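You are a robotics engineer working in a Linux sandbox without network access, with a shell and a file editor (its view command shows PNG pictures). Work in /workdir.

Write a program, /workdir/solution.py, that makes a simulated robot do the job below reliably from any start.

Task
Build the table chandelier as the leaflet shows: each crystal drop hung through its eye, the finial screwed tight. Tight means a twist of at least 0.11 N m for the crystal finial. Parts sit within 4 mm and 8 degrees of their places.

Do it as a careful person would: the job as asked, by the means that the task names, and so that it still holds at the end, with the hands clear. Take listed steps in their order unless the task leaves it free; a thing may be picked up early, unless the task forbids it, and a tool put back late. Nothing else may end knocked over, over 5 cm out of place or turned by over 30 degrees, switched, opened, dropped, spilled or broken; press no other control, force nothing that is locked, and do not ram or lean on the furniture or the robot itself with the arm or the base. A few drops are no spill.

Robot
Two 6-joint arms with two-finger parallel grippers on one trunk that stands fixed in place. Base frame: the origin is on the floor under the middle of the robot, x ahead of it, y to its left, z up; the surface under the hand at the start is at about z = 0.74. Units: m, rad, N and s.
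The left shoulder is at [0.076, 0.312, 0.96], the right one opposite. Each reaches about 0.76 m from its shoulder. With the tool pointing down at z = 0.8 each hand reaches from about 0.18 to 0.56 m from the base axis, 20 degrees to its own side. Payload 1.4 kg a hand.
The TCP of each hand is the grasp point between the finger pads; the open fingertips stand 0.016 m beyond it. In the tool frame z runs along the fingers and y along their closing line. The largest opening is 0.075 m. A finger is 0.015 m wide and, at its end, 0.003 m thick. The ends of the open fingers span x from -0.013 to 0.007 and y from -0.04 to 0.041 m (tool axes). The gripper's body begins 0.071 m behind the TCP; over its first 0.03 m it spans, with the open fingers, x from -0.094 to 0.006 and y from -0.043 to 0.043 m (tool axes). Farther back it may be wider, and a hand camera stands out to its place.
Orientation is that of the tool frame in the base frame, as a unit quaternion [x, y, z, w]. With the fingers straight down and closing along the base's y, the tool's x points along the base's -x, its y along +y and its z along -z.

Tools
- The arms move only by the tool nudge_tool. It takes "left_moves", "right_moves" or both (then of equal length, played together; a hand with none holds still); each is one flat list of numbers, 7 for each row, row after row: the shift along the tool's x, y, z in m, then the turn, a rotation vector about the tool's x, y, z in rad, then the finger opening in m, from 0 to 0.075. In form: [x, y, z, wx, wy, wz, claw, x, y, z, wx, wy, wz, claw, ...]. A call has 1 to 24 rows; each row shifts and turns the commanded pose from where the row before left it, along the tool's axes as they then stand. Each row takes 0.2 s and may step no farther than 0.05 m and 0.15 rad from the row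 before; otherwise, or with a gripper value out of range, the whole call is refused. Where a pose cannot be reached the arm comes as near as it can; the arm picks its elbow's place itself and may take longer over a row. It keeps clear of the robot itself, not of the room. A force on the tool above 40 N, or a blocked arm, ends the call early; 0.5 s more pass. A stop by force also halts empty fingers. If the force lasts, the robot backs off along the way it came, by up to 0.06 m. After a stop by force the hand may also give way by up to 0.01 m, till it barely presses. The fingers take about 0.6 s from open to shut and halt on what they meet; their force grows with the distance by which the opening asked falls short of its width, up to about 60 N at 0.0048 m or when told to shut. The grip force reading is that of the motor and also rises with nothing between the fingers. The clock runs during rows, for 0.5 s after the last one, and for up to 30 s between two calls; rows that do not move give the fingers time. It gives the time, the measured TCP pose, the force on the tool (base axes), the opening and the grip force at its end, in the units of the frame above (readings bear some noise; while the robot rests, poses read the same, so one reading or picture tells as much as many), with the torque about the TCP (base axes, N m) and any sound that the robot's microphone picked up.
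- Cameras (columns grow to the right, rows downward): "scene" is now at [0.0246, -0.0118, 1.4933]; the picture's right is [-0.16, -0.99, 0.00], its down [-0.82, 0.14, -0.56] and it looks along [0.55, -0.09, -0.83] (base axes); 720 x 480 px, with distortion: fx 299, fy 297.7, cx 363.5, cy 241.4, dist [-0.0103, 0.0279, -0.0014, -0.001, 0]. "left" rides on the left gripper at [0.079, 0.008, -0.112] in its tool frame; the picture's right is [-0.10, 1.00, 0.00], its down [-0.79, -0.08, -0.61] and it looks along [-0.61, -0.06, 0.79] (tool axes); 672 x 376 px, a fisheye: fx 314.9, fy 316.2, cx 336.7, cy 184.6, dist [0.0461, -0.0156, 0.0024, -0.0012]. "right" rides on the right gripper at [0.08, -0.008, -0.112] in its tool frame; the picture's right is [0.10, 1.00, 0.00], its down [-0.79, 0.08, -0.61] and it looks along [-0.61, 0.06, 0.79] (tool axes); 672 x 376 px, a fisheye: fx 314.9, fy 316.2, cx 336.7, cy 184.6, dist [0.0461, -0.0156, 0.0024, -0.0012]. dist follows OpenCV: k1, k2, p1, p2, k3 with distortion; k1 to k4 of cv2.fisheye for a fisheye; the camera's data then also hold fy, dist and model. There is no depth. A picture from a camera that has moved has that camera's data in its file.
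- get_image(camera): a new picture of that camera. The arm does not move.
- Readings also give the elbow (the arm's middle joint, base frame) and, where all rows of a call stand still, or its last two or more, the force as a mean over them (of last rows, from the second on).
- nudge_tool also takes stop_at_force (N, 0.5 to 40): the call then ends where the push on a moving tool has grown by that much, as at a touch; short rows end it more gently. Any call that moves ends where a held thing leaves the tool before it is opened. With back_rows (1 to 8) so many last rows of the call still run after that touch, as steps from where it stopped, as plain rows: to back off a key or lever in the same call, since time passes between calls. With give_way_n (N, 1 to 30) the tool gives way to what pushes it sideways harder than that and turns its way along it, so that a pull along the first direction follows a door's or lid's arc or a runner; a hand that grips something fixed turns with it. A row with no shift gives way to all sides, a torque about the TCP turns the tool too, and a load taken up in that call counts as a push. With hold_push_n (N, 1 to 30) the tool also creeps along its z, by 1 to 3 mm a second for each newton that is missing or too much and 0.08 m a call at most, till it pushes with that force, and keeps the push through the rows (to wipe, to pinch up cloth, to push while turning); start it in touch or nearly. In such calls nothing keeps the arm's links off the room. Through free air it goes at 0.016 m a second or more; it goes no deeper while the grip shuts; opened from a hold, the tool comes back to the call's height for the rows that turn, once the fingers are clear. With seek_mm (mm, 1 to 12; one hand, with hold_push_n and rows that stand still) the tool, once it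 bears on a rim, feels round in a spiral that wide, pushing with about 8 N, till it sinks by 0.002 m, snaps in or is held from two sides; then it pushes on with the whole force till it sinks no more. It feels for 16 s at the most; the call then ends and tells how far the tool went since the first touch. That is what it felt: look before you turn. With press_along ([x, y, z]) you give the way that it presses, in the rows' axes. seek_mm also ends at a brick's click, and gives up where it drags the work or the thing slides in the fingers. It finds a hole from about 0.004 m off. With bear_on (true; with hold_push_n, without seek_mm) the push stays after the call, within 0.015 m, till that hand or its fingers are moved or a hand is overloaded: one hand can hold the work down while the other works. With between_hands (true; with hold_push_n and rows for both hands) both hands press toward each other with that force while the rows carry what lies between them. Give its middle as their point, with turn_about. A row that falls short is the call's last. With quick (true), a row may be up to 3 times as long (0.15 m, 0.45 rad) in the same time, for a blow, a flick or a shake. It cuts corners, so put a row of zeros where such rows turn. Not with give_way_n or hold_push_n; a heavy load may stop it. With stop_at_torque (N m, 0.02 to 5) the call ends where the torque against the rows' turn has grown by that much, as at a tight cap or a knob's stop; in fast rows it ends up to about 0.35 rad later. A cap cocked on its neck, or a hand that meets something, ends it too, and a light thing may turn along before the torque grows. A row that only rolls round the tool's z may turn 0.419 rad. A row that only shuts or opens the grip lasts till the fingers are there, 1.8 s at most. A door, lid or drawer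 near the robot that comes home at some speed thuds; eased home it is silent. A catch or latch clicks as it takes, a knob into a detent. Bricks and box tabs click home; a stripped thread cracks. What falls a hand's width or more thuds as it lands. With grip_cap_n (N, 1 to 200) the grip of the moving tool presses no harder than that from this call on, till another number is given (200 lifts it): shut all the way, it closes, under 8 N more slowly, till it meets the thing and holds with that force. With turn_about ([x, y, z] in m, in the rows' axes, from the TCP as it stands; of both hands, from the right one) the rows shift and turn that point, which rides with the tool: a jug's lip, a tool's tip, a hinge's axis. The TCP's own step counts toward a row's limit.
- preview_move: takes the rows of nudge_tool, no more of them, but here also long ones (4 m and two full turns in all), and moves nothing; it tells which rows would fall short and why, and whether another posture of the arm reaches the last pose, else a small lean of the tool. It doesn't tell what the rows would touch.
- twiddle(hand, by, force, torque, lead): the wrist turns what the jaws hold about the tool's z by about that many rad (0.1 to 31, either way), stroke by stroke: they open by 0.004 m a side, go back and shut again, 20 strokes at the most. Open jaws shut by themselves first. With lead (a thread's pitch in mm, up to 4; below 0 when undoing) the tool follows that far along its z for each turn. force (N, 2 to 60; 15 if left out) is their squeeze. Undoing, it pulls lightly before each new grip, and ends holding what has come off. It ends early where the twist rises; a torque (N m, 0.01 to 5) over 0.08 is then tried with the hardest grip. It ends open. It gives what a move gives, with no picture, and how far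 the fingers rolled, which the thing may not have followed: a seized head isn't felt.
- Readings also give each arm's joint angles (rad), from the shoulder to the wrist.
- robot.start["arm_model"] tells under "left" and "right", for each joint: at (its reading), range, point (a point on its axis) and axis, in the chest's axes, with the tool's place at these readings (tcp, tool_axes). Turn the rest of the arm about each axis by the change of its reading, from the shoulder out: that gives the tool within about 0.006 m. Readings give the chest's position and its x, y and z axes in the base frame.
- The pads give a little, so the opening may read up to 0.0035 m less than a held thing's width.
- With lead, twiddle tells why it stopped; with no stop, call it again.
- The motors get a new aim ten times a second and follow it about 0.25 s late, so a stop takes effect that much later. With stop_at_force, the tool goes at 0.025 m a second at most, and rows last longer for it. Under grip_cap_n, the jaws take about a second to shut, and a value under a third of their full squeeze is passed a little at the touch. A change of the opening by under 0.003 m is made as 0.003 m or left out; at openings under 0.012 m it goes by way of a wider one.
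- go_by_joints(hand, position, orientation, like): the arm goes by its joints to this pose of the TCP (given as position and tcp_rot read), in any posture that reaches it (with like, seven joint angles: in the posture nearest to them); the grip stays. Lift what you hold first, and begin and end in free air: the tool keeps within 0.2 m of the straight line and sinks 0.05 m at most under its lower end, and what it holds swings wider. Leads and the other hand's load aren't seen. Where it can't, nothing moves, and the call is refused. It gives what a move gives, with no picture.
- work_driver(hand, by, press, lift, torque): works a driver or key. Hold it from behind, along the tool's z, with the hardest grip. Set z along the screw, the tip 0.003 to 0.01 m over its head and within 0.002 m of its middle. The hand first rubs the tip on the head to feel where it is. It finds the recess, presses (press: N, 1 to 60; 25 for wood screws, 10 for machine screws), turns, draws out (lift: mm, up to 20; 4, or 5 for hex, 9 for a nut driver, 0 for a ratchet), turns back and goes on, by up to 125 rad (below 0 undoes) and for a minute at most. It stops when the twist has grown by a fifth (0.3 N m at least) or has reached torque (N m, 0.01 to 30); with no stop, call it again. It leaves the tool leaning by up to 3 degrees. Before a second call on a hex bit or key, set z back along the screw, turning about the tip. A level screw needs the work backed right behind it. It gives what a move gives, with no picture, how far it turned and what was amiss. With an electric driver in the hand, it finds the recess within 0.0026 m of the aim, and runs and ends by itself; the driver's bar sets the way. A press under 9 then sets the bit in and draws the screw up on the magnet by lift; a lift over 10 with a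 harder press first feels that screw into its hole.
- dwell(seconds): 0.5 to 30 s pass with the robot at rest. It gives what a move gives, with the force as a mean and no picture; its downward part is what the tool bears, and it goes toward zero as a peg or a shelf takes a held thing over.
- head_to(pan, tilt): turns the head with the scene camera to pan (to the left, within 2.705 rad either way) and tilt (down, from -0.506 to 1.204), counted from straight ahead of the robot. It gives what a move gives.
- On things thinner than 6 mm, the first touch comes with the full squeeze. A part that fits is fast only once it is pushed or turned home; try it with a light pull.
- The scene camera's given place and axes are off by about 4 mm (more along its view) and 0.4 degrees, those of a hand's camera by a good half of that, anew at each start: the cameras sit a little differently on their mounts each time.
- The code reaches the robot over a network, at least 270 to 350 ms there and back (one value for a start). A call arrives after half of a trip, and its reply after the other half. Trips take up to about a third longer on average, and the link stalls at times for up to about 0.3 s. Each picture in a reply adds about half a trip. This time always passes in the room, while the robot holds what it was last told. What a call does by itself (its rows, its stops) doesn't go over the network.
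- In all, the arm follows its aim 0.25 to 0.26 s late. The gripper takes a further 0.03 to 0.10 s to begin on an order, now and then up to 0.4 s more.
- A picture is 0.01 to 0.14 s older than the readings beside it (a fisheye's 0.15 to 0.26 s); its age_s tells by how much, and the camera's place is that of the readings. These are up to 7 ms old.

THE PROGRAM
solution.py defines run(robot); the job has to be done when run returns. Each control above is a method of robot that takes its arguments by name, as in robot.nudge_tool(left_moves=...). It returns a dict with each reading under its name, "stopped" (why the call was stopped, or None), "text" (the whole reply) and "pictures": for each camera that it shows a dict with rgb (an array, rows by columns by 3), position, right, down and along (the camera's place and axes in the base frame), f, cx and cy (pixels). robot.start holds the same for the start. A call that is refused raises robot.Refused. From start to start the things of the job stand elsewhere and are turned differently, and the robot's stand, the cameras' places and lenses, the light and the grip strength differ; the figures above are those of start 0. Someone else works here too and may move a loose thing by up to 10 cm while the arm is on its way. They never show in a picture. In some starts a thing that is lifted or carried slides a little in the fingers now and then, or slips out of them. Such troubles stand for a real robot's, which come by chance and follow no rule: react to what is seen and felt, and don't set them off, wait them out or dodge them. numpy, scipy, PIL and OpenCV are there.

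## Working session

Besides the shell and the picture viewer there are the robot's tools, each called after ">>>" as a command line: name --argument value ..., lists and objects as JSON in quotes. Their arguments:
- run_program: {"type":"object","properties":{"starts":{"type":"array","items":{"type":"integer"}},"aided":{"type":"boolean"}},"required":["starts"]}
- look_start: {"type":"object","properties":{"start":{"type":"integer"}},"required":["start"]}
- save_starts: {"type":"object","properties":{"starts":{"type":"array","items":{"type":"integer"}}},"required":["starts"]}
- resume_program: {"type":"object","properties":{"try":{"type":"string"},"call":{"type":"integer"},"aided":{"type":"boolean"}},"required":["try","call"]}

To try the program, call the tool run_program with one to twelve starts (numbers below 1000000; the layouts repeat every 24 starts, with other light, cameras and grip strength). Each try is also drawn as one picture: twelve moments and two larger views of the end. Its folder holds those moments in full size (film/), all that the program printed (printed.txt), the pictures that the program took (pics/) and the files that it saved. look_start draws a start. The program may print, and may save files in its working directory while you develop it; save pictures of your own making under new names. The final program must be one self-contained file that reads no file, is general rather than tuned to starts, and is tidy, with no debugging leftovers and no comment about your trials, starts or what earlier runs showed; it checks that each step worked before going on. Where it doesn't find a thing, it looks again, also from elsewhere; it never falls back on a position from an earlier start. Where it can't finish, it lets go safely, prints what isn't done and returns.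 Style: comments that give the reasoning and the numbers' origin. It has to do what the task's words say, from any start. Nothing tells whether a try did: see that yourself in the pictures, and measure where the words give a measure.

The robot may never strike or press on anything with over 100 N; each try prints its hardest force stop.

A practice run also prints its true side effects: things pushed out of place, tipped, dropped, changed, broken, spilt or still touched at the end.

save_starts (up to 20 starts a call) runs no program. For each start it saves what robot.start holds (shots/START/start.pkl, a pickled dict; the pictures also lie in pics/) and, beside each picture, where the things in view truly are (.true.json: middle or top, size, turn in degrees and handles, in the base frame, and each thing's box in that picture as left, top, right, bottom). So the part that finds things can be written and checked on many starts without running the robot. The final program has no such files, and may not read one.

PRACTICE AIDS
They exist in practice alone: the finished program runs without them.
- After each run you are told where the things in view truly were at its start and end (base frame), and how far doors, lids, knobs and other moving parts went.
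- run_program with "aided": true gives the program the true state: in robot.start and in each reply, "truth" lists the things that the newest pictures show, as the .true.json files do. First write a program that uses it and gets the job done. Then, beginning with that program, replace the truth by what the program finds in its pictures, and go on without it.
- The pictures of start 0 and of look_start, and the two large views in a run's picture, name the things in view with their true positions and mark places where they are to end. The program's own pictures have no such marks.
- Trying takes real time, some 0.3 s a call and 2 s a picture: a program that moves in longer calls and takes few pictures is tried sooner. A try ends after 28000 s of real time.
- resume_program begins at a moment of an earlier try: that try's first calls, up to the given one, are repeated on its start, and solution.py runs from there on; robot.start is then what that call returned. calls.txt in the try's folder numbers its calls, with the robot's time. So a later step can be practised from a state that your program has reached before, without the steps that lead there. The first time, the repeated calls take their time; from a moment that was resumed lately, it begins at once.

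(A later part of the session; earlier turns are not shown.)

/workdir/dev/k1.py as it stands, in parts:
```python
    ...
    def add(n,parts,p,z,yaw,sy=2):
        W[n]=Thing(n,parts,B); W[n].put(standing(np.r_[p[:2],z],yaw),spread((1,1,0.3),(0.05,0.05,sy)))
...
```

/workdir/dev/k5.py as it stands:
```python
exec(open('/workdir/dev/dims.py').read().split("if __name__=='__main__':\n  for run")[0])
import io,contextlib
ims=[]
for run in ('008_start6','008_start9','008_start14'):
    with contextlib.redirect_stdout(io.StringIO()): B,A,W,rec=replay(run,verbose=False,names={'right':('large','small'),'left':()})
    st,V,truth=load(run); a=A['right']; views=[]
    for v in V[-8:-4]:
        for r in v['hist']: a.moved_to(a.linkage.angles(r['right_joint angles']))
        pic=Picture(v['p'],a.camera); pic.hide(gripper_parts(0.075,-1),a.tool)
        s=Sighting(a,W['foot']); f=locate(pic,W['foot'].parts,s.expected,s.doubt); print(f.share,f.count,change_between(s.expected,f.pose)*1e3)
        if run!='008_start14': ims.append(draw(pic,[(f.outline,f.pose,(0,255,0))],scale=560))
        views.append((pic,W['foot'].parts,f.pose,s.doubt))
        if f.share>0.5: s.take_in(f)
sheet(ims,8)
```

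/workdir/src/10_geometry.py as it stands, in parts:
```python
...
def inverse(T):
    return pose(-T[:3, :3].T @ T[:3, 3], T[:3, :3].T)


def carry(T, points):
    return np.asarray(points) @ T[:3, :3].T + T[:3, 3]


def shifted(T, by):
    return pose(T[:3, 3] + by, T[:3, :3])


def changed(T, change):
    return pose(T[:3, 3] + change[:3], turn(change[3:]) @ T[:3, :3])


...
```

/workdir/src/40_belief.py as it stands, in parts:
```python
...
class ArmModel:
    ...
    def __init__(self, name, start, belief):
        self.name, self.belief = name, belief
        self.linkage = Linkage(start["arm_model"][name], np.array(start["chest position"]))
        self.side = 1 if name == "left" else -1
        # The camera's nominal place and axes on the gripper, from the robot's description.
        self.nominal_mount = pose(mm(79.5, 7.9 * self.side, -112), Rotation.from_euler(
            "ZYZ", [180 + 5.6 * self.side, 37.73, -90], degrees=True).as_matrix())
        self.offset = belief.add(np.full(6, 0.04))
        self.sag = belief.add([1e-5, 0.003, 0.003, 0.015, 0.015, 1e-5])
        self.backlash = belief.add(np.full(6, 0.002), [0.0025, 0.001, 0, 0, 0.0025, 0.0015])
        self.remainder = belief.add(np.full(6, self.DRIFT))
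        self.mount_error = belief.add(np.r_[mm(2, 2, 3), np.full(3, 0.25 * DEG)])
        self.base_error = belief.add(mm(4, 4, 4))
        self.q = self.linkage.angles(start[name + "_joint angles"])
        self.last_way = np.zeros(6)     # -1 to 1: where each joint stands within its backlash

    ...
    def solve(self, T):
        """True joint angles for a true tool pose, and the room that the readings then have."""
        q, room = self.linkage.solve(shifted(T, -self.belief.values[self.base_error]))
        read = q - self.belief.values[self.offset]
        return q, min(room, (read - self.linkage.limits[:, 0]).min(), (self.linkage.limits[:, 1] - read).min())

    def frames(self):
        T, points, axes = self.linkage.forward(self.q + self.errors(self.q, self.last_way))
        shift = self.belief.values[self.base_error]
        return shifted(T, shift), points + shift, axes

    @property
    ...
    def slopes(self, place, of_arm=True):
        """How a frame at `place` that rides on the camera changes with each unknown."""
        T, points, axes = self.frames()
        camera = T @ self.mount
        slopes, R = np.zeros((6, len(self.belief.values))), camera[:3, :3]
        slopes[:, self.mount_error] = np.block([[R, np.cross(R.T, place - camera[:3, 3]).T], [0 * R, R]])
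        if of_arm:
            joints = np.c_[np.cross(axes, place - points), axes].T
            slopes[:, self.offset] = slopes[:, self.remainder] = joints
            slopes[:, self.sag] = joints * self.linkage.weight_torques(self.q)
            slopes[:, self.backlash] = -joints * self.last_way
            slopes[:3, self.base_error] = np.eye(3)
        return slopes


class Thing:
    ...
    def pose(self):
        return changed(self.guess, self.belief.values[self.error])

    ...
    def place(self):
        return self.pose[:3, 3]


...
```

```bash
cd /workdir; python - <<'E'
s=open('src/40_belief.py').read()
s=s.replace("self.base_error = belief.add(mm(4, 4, 4))","self.base_error = belief.add(np.r_[mm(12, 6, 6), 0.005, 0.007, 1e-5])")
s=s.replace("self.sag = belief.add([1e-5, 0.003, 0.003, 0.015, 0.015, 1e-5])","self.sag = belief.add([1e-5, 0.0015, 0.002, 0.008, 0.01, 1e-5], [0, 0.0008, 0.0008, 0.004, 0, 0])")
s=s.replace("self.backlash = belief.add(np.full(6, 0.002), [0.0025, 0.001, 0, 0, 0.0025, 0.0015])","self.backlash = belief.add(np.full(6, 0.0008), [0.0017, 0.0015, 0.0005, 0.0007, 0.001, 0.0011])")
s=s.replace("self.offset = belief.add(np.full(6, 0.04))","self.offset = belief.add([0.02, 0.02, 0.02, 0.05, 0.04, 0.05])")
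s=s.replace("q, room = self.linkage.solve(shifted(T, -self.belief.values[self.base_error]))","q, room = self.linkage.solve(inverse(self.stand) @ T)")
s=s.replace('''        shift = self.belief.values[self.base_error]
        return shifted(T, shift), points + shift, axes
''','''        stand = self.stand
        return stand @ T, carry(stand, points), axes @ stand[:3, :3].T

    @property
    def stand(self):
        """How the whole arm stands off its nominal place."""
        return changed(pose(self.linkage.base), self.belief.values[self.base_error]) @ pose(-self.linkage.base)
''')
s=s.replace("slopes[:3, self.base_error] = np.eye(3)","slopes[:, self.base_error] = np.eye(6)\n            slopes[:3, self.base_error[3:]] = np.cross(np.eye(3), place - points[0]).T")
open('src/40_belief.py','w').write(s)
E
python dev/k1.py; sed -i 's/sheet(ims,8)/sheet(ims,4)/; s/scale=560/scale=480/' dev/k5.py; python dev/k5.py
```

```text
008_start6 left 28 innov [0.7  1.11 0.55 0.08 0.1  0.11]
   off [  4.73 -12.01   1.63  83.09  11.44  14.75] sag [0.6  1.69 7.52 4.93] back [1.85 1.9  0.77 0.17 0.53 0.85] 
   mount [ 0.22  0.49 -0.69 -3.46  2.51 -2.28] base [20.96 -0.38 -4.69 -4.47 -1.4   0.  ]
008_start6 right 55 innov [0.38 0.6  0.42 0.05 0.06 0.06]
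   off [ 2.97 -2.86 -1.95 19.47  1.55 38.79] sag [0.79 1.62 5.52 1.47] back [1.15 1.8  0.41 0.82 0.88 1.25] 
   mount [ 0.59 -0.51 -0.57 -4.55  2.36 -0.74] base [ 5.38 -1.82 -2.51 -0.34 -6.49  0.  ]
008_start9 left 28 innov [0.62 1.01 0.47 0.06 0.09 0.11]
   off [ 2.28 -4.71  4.6   7.68  9.46 13.01] sag [0.45 0.67 5.34 2.93] back [1.52 1.44 0.56 0.33 0.9  1.19] 
   mount [-1.24 -1.92  3.08 -5.76  3.76  1.04] base [ 3.89 -0.43 -0.1   5.33 -2.99  0.  ]
008_start9 right 53 innov [0.66 0.66 0.68 0.06 0.13 0.06]
   off [ 3.04 -9.25 -0.15 36.03 16.76 -7.84] sag [1.12 1.37 8.44 2.69] back [1.44 1.83 0.14 0.44 1.72 1.48] 
   mount [-0.66  0.6   1.77 -6.49 -2.51 -1.21] base [10.14  2.42 -5.26 -8.9  -7.11  0.  ]
008_start14 left 28 innov [0.55 1.18 0.48 0.07 0.08 0.11]
   off [ -6.4  -10.1    6.76  -3.18 -24.15 -25.82] sag [0.85 1.11 5.11 7.63] back [1.65 1.55 0.8  0.71 1.27 1.21] 
   mount [-0.25  0.3  -2.61 -3.95  8.1   0.92] base [ 1.71 -0.56 -0.54 -1.82 -5.28 -0.  ]
008_start14 right 49 innov [0.46 0.84 0.5  0.08 0.1  0.07]
   off [ 14.26 -13.62 -16.23  53.19  31.87 -75.01] sag [1.12 2.47 6.6  1.83] back [1.41 1.56 0.09 0.77 1.16 1.76] 
   mount [ 0.79 -0.56 -2.08 -6.32 -0.52  2.92] base [11.14  3.09 -6.58 -6.73  0.52  0.  ]
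0.6170212765957447 58 [-7.64 -0.9  -2.66 -2.58  7.02 13.98]
0.37888198757763975 61 [-0.99 -2.09 -3.87 -6.64  5.94 -1.88]
0.19626168224299065 21 [-1.39 -3.16 -4.95 -5.99  9.98 -6.83]
0.5891472868217055 76 [ 3.86  0.18  1.97  2.07 -4.91 -8.06]
0.5813953488372093 50 [-2.22  2.12  0.85  1.18 -1.23  6.5 ]
0.559322033898305 33 [ 0.94 -0.45  0.3  -0.35 -1.31  4.32]
0.6029411764705882 41 [ 2.25 -0.65  0.24 -0.45 -1.65  5.19]
0.6666666666666666 46 [-1.82  0.31 -1.56  0.28  3.53 -0.77]
0.6288659793814433 61 [ -4.14  -0.41  -2.73  -3.22   5.52 -31.62]
0.577922077922078 89 [ -3.03  -2.03  -4.01  -3.92   8.65 -67.4 ]
0.8333333333333334 80 [ -2.79  -1.35  -4.49  -4.54   9.62 -25.08]
0.7816901408450704 111 [  3.28   1.17   4.21   5.8   -8.5  -13.14]
```

View /workdir/view/a.png

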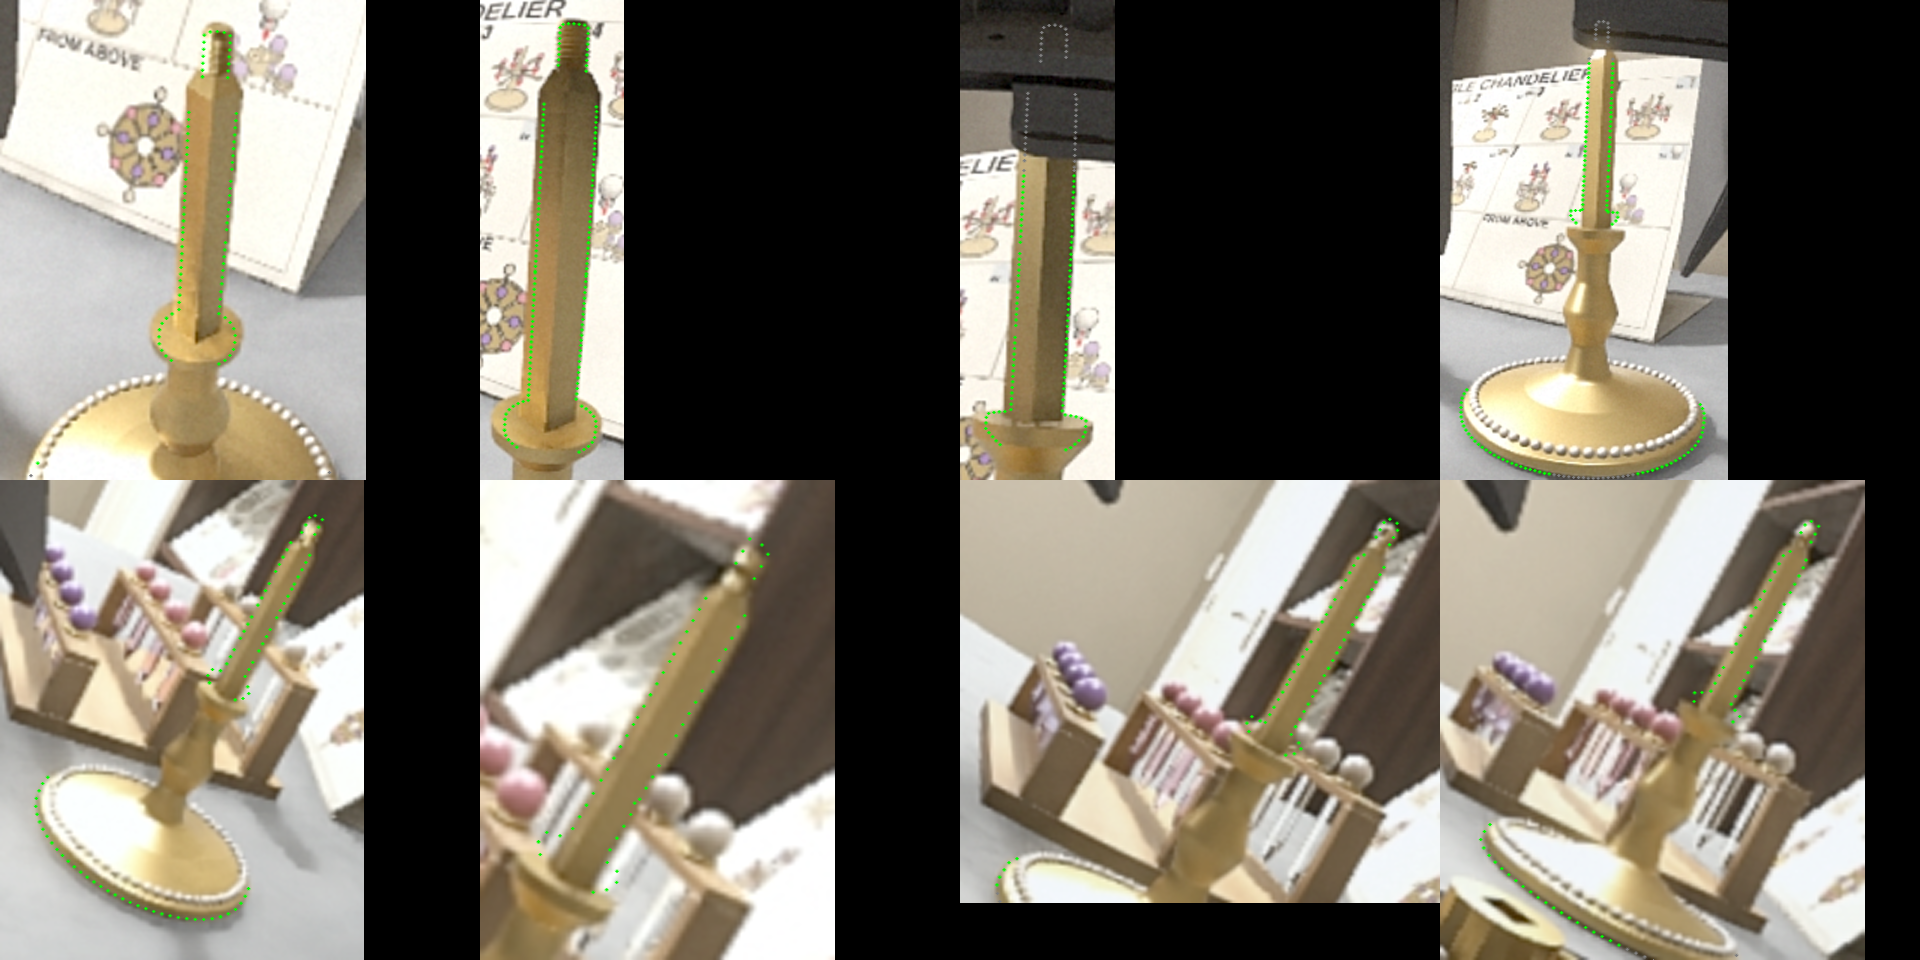

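```bash
cd /workdir && ls && ls src dev runs && wc -l src/*.py
```

```text
dev
pics
runs
shots
solution.py
src
start0
view
dev:
base.py
c1.py
c2.py
c3.py
cal_008_start14_right.pkl
cal_008_start6_right.pkl
cal_008_start9_right.pkl
crop.py
dims.py
e1.py
e2.py
e3.py
e4.py
exlib.py
fit.py
k1.py
k2.py
k3.py
k4.py
k5.py
k6.py
k7.py
lib.py
meas.pkl
mont.py
t1.py
tile.py

runs:
002_start1
004_start2
005_start19
005_start2
006_start0
006_start1
006_start10
006_start11
006_start2
006_start3
006_start4
006_start5
006_start6
006_start7
006_start8
006_start9
007_start12
007_start13
007_start14
007_start15
007_start16
007_start17
007_start18
007_start19
007_start20
007_start21
007_start22
007_start23
008_start14
008_start6
008_start9

src:
10_geometry.py
20_shapes.py
30_vision.py
40_belief.py
  160 src/10_geometry.py
  148 src/20_shapes.py
  274 src/30_vision.py
  161 src/40_belief.py
  743 total
```

```bash
cd /workdir && cat src/10_geometry.py src/20_shapes.py
```

```text
import cv2
import numpy as np
from scipy.spatial.transform import Rotation

MM = 0.001
DEG = np.pi / 180
X, Y, Z = np.eye(3)


# ---------------------------------------------------------------------------
# Geometry. A pose is a 4 x 4 matrix; a small change of pose is six numbers,
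# the shift and then the turn about the pose's own origin, in the base's axes.
# ---------------------------------------------------------------------------

def norm(v):
    return np.linalg.norm(v, axis=-1)


def unit(v):
    v = np.asarray(v, float)
    return v / np.maximum(norm(v), 1e-12)[..., None]


def turn(vector):
    return cv2.Rodrigues(np.array(vector, float))[0]


def turn_of(R):
    return Rotation.from_matrix(R).as_rotvec()


def turn_between(a, b):
    """The shortest turn that takes the direction a to the direction b."""
    axis = np.cross(a, b)
    return turn(unit(axis) * np.arctan2(norm(axis), np.dot(a, b)))


def pose(place=(0, 0, 0), R=np.eye(3)):
    T = np.eye(4)
    T[:3, :3], T[:3, 3] = R, place
    return T


def standing(place, yaw=0.0):
    return pose(place, turn(yaw * Z))


def inverse(T):
    return pose(-T[:3, :3].T @ T[:3, 3], T[:3, :3].T)


def carry(T, points):
    return np.asarray(points) @ T[:3, :3].T + T[:3, 3]


def shifted(T, by):
    return pose(T[:3, 3] + by, T[:3, :3])


def changed(T, change):
    return pose(T[:3, 3] + change[:3], turn(change[3:]) @ T[:3, :3])


def change_between(start, end):
    return np.r_[end[:3, 3] - start[:3, 3], turn_of(end[:3, :3] @ start[:3, :3].T)]


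def yaw_of(T):
    return np.arctan2(T[1, 0] - T[0, 1], T[0, 0] + T[1, 1])


def tilt_of(T):
    return np.arccos(np.clip(T[2, 2], -1, 1))


def wrap(angle, period=2 * np.pi):
    return (angle + period / 2) % period - period / 2


def radial(angles):
    angles = np.asarray(angles, float)
    return np.stack([np.cos(angles), np.sin(angles), 0 * angles], -1)


FINGERS_DOWN = np.diag([-1.0, 1.0, -1.0])


def attitude(yaw, pitch):
    """Tool axes with the camera looking toward `yaw` and the fingers leaning
    forward from straight down by `pitch`; the closing line stays level."""
    return turn(yaw * Z) @ turn(-pitch * Y) @ FINGERS_DOWN


def heading_of(T):
    """The yaw and pitch of a tool pose, as `attitude` takes them."""
    yaw = np.arctan2(-T[0, 1], T[1, 1])
    return yaw, np.arctan2(T[:3, 2] @ radial(yaw), -T[2, 2])


class Linkage:
    """One arm's kinematics in closed form: a turn about the vertical, three
    parallel pitch joints, and a yaw and a roll joint that meet in the wrist.
    A link is a complex number, height + i * reach, at zero joint readings."""

    JOINTS = [0, 1, 3, 4, 5, 6]     # the third of the seven readings is no joint

    def __init__(self, model, chest):
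        self.mirrored = model["axis"][0][2] < 0
        at = self.angles(model["at"])
        points = np.array(model["point"])[self.JOINTS] + chest
        roll_axis = unit(model["axis"][6])
        wrist = points[5] + roll_axis * ((points[4] - points[5]) @ roll_axis)
        self.limits = np.sort([self.angles(end) for end in np.transpose(model["range"])], axis=0).T
        self.base = np.r_[points[0, :2], points[1, 2]]
        spans = np.diff([self.base, *points[1:4], wrist], axis=0)
        pitches = np.r_[0, np.cumsum(at[1:4])]
        self.links = (spans[:, 2] + 1j * (spans @ radial(at[0]))) * np.exp(-1j * pitches)
        self.tcp = np.array(model["tool_axes"]) @ (model["tcp"] + chest - wrist)

    def angles(self, readings):
        """The left arm counts three of its joints the other way round."""
        q = np.array(readings, float)[self.JOINTS]
        return np.array([-q[0], *q[1:4], np.pi - q[4], -q[5]]) if self.mirrored else q

    def forward(self, q):
        """The tool's pose, and a point on and the direction of each joint's axis."""
        ends = np.cumsum(self.links * np.exp(1j * np.r_[0, np.cumsum(q[1:4])]))
        ends = self.base + np.outer(ends.imag, radial(q[0])) + np.outer(ends.real, Z)
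        pitched = turn(q[0] * Z) @ turn((q[1:4].sum() - np.pi) * Y)
        R = pitched @ turn((np.pi / 2 - q[4]) * X) @ turn(-q[5] * Z) @ FINGERS_DOWN
        axes = np.array([Z, *[pitched[:, 1]] * 3, -pitched[:, 0], R[:, 2]])
        return pose(ends[3] + R @ self.tcp, R), np.vstack([self.base, ends, ends[3]]), axes

    def solve(self, T):
        """Joint angles for a tool pose (elbow up), and how much room they leave,
        in rad, to the joints' limits and to a stretched arm; below 0 if none."""
        wrist = T[:3, 3] - T[:3, :3] @ self.tcp - self.base
        swing = np.arctan2(wrist[1], wrist[0])
        R = turn(-swing * Z) @ T[:3, :3] @ FINGERS_DOWN
        pitch = np.pi + np.arctan2(R[0, 2], R[2, 2])
        offset, upper, fore, last = self.links
        span = wrist[2] + 1j * np.hypot(*wrist[:2]) - offset - last * np.exp(1j * pitch)
        cosine = (abs(span) ** 2 - abs(upper) ** 2 - abs(fore) ** 2) / (2 * abs(upper * fore))
        bend = np.arccos(np.clip(cosine, -1, 1))
        elbow = bend - np.angle(fore / upper)
        shoulder = np.angle(span / (upper + fore * np.exp(1j * elbow)))
        q = np.array([swing, shoulder, elbow, pitch - shoulder - elbow,
                      np.pi / 2 + np.arcsin(np.clip(R[1, 2], -1, 1)), -np.arctan2(R[1, 0], R[1, 1])])
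        stretch = bend - 0.3 - max(cosine - 1, 0)
        return q, min(stretch, (q - self.limits[:, 0]).min(), (self.limits[:, 1] - q).min())

    def weight_torques(self, q):
        """The arm's weight about each joint in N m, from masses usual for an arm
        of this size. Only its course matters: its effect is calibrated."""
        T, points, axes = self.forward(q)
        places = np.array([points[1:3].mean(0), points[2:4].mean(0), points[4], carry(T, [-0.04, 0, -0.08])])
        weights = 9.81 * np.array([1.3, 1.0, 0.75, 0.6])
        carried = np.arange(6)[:, None] <= [1, 2, 3, 5]
        levers = np.einsum("jk,jmk->jm", np.cross(axes, Z), places - points[:, None])
        return (levers * carried) @ weights


# ---------------------------------------------------------------------------
# The things, each made of convex parts. The sizes are those of the kit and the
# gripper, measured in pictures; lists of sizes are in millimetres.
# ---------------------------------------------------------------------------

TABLE = 0.74
MAT_TOP = TABLE + 10 * MM

COLLAR_TOP = 100 * MM       # of the foot: the large star rests here
STEM_SIDE = 8 * MM
STEM_SHOULDER = 174 * MM    # where the square stem begins to taper to its thread
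STEM_TOP = 191 * MM
HUB_HEIGHT, HUB_RADIUS = 18 * MM, 12.7 * MM
EYE_TOP, EYE_RADIUS, EYE_HOLE = 3.7 * MM, 10.3 * MM, 5.5 * MM
SPACER_HEIGHT, SPACER_RADIUS = 50 * MM, 14.5 * MM
BEAD_RADIUS = 8.7 * MM
BEAD_RISE = 11 * MM         # a drop's bead has its middle this high above what it hangs in
DROP_REACH = {"pink": 62.5 * MM, "clear": 78.5 * MM, "purple": 46 * MM}     # bead's middle to tip
FINIAL_RADIUS = 13 * MM
SLEEVE_RADIUS, SLEEVE_END = 7.5 * MM, 23 * MM       # the end as counted from the ball's middle
RACK_ROWS = {"purple": -75 * MM, "pink": 0.0, "clear": 75 * MM}
RACK_HOLES = np.array([-66, -22, 22, 66]) * MM
RACK_TIPS = 20 * MM         # the drops' tips hang this high above the table


class Part:
    """A convex piece. `stuff` tells how its outline shows in a picture, `form`
    which simple solid stands in for it when clearances are reckoned, and
    `trust` how exactly its size is known (0: it only hides other parts)."""

    def __init__(self, stuff, form, points, at=np.eye(4), trust=1.0, hole=0.0):
        self.stuff, self.form, self.at, self.trust, self.hole = stuff, form, at, trust, hole
        self.points = np.array(points, float)
        low, high = self.points.min(0), self.points.max(0)
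        self.middle, self.half = (low + high) / 2, (high - low) / 2

    def distance(self, points):
        """From points, given in the thing's frame, to this part."""
        local = np.abs(carry(inverse(self.at), points) - self.middle)
        if self.form == "ball":
            return norm(local) - self.half[2]
        if self.form == "round":
            beyond = np.c_[norm(local[:, :2]), local[:, 2]] - self.half[1:]
        else:
            beyond = local - self.half
        return norm(np.maximum(beyond, 0)) + np.minimum(beyond.max(1), 0)


def lathe(stuff, profile, place=(0, 0, 0), sides=32, form="round", **more):
    """A round part from its (radius, height) pairs in metres."""
    ring = radial(np.arange(sides) * 2 * np.pi / sides)
    return Part(stuff, form, np.vstack([r * ring + z * Z for r, z in profile]), pose(place), **more)


def ball(stuff, radius, place=(0, 0, 0), **more):
    profile = [(radius * np.sin(a), radius * np.cos(a)) for a in np.linspace(0, np.pi, 17)]
    return lathe(stuff, profile, place, form="ball", **more)


def block(stuff, xs, ys, zs, at=np.eye(4), **more):
    return Part(stuff, "box", [(x, y, z) for x in xs for y in ys for z in zs], at, **more)


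def mm(*values):
    return np.array(values, float) * MM


def foot_parts():
    side = np.array([-STEM_SIDE, STEM_SIDE]) / 2
    parts = [lathe("gold", mm((60, 0), (60, 5), (57, 8)), sides=64),
             lathe("white", mm((56, 8), (56, 11)), trust=0),
             lathe("gold", mm((51, 9), (26, 16), (11, 26)), trust=0),
             lathe("gold", mm((10, 26), (7, 38)), trust=0),
             lathe("gold", mm((7, 38), (12, 52), (7, 70)), trust=0),
             lathe("gold", mm((7, 70), (7, 95)), trust=0),
             lathe("gold", [(8 * MM, COLLAR_TOP - 6 * MM), (11 * MM, COLLAR_TOP - 3 * MM), (11 * MM, COLLAR_TOP)]),
             lathe("gold", [(5 * MM, STEM_SHOULDER), (3 * MM, STEM_TOP - 10 * MM)], trust=0),
             lathe("gold", [(3 * MM, STEM_TOP - 10 * MM), (3 * MM, STEM_TOP)])]
    joints = np.linspace(COLLAR_TOP, STEM_SHOULDER, 5)      # in lengths, so that they sort by depth
    return parts + [block("gold", side, side, zs) for zs in zip(joints, joints[1:])]


def star_parts(eyes):
    parts = [lathe("gold", [(HUB_RADIUS, 0), (HUB_RADIUS, HUB_HEIGHT)])]
    for eye in eyes:
        parts.append(lathe("gold", [(EYE_RADIUS, 0), (EYE_RADIUS, EYE_TOP)], eye, hole=EYE_HOLE))
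        parts.append(block("gold", (HUB_RADIUS, norm(eye) - EYE_RADIUS), mm(-2.5, 2.5), mm(0, 7),
                           standing((0, 0, 0), np.arctan2(eye[1], eye[0])), trust=0))
    return parts


def drop_parts(colour, place=(0, 0, 0), with_prism=False):
    """A drop about the middle of its bead. Its glass shows too faintly to be
    followed among other things, so it counts only when the drop is by itself."""
    reach = DROP_REACH[colour]
    return [ball({"clear": "white"}.get(colour, colour), BEAD_RADIUS, place),
            lathe("gold", [(8.5 * MM, -BEAD_RISE), (8.5 * MM, 2.5 * MM - BEAD_RISE)], place, trust=0),
            lathe("glass", [(4.3 * MM, -BEAD_RISE - 4 * MM), (4.3 * MM, 8 * MM - reach), (0, -reach)], place,
                  trust=float(with_prism))]


def rack_place(colour, hole):
    return np.array([RACK_ROWS[colour], RACK_HOLES[hole], RACK_TIPS + DROP_REACH[colour]])


def rack_parts():
    parts = [block("wood", mm(-88, 88), mm(-96, 96), mm(0, 10), trust=0)]
    for colour, x in RACK_ROWS.items():
        top, xs = rack_place(colour, 0)[2] - BEAD_RISE, x + mm(-11, 11)
        parts.append(block("wood", xs, mm(-96, 96), (top - 6 * MM, top), trust=0))
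        parts += [block("wood", xs, ys, (10 * MM, top - 6 * MM), trust=0) for ys in mm((-96, -86), (86, 96))]
    return parts


def spacer_parts():
    return [lathe("glass", [(10 * MM, 0), (SPACER_RADIUS, 12 * MM), (SPACER_RADIUS, 38 * MM), (10 * MM, SPACER_HEIGHT)])]


def finial_parts():
    """About the middle of its ball."""
    return [ball("glass", FINIAL_RADIUS),
            lathe("steel", [(SLEEVE_RADIUS, -SLEEVE_END), (SLEEVE_RADIUS, -11 * MM)])]


# A finger is a wedge, straight on the camera's side (x = 7) and slanted on the far
# side. Each row: z, the far edge's x, and how far the inner and the outer face lie
# beyond the opening.
FINGER = mm((15.1, -5.5, 0.14, 2.6), (-11.5, -27.7, 0.8, 7.3), (-48.7, -63.2, 3.75, 22.8), (-71, -94, 4, 24))


def gripper_parts(opening, side):
    """In the tool's frame; the left gripper (side 1) is the right one mirrored."""
    parts = [block("dark", mm(-94, 8), mm(-46, 46), mm(-92, -71), trust=0),
             block("dark", mm(-78, -10), mm(-34, 34), mm(-200, -92), trust=0),
             block("dark", mm(-25, 10), side * (opening / 2 + mm(24, -35)), mm(-78, -64), trust=0)]
    for sign in (-1, 1):
        for k in range(3):
            corners = [(x, sign * (opening / 2 + y), z) for z, far, *ys in FINGER[k:k + 2] for x in (far, 7 * MM) for y in ys]
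            parts.append(Part("dark", "box", corners, trust=float(k < 2)))
    return parts


QUARTERS = radial(np.arange(4) * np.pi / 2)
EYES = {"pink": 54 * MM * QUARTERS @ turn(45 * DEG * Z).T,      # in their star's frame, whose
        "clear": 76 * MM * QUARTERS,                            # axes are those of its square hole
        "purple": 38 * MM * QUARTERS}
```

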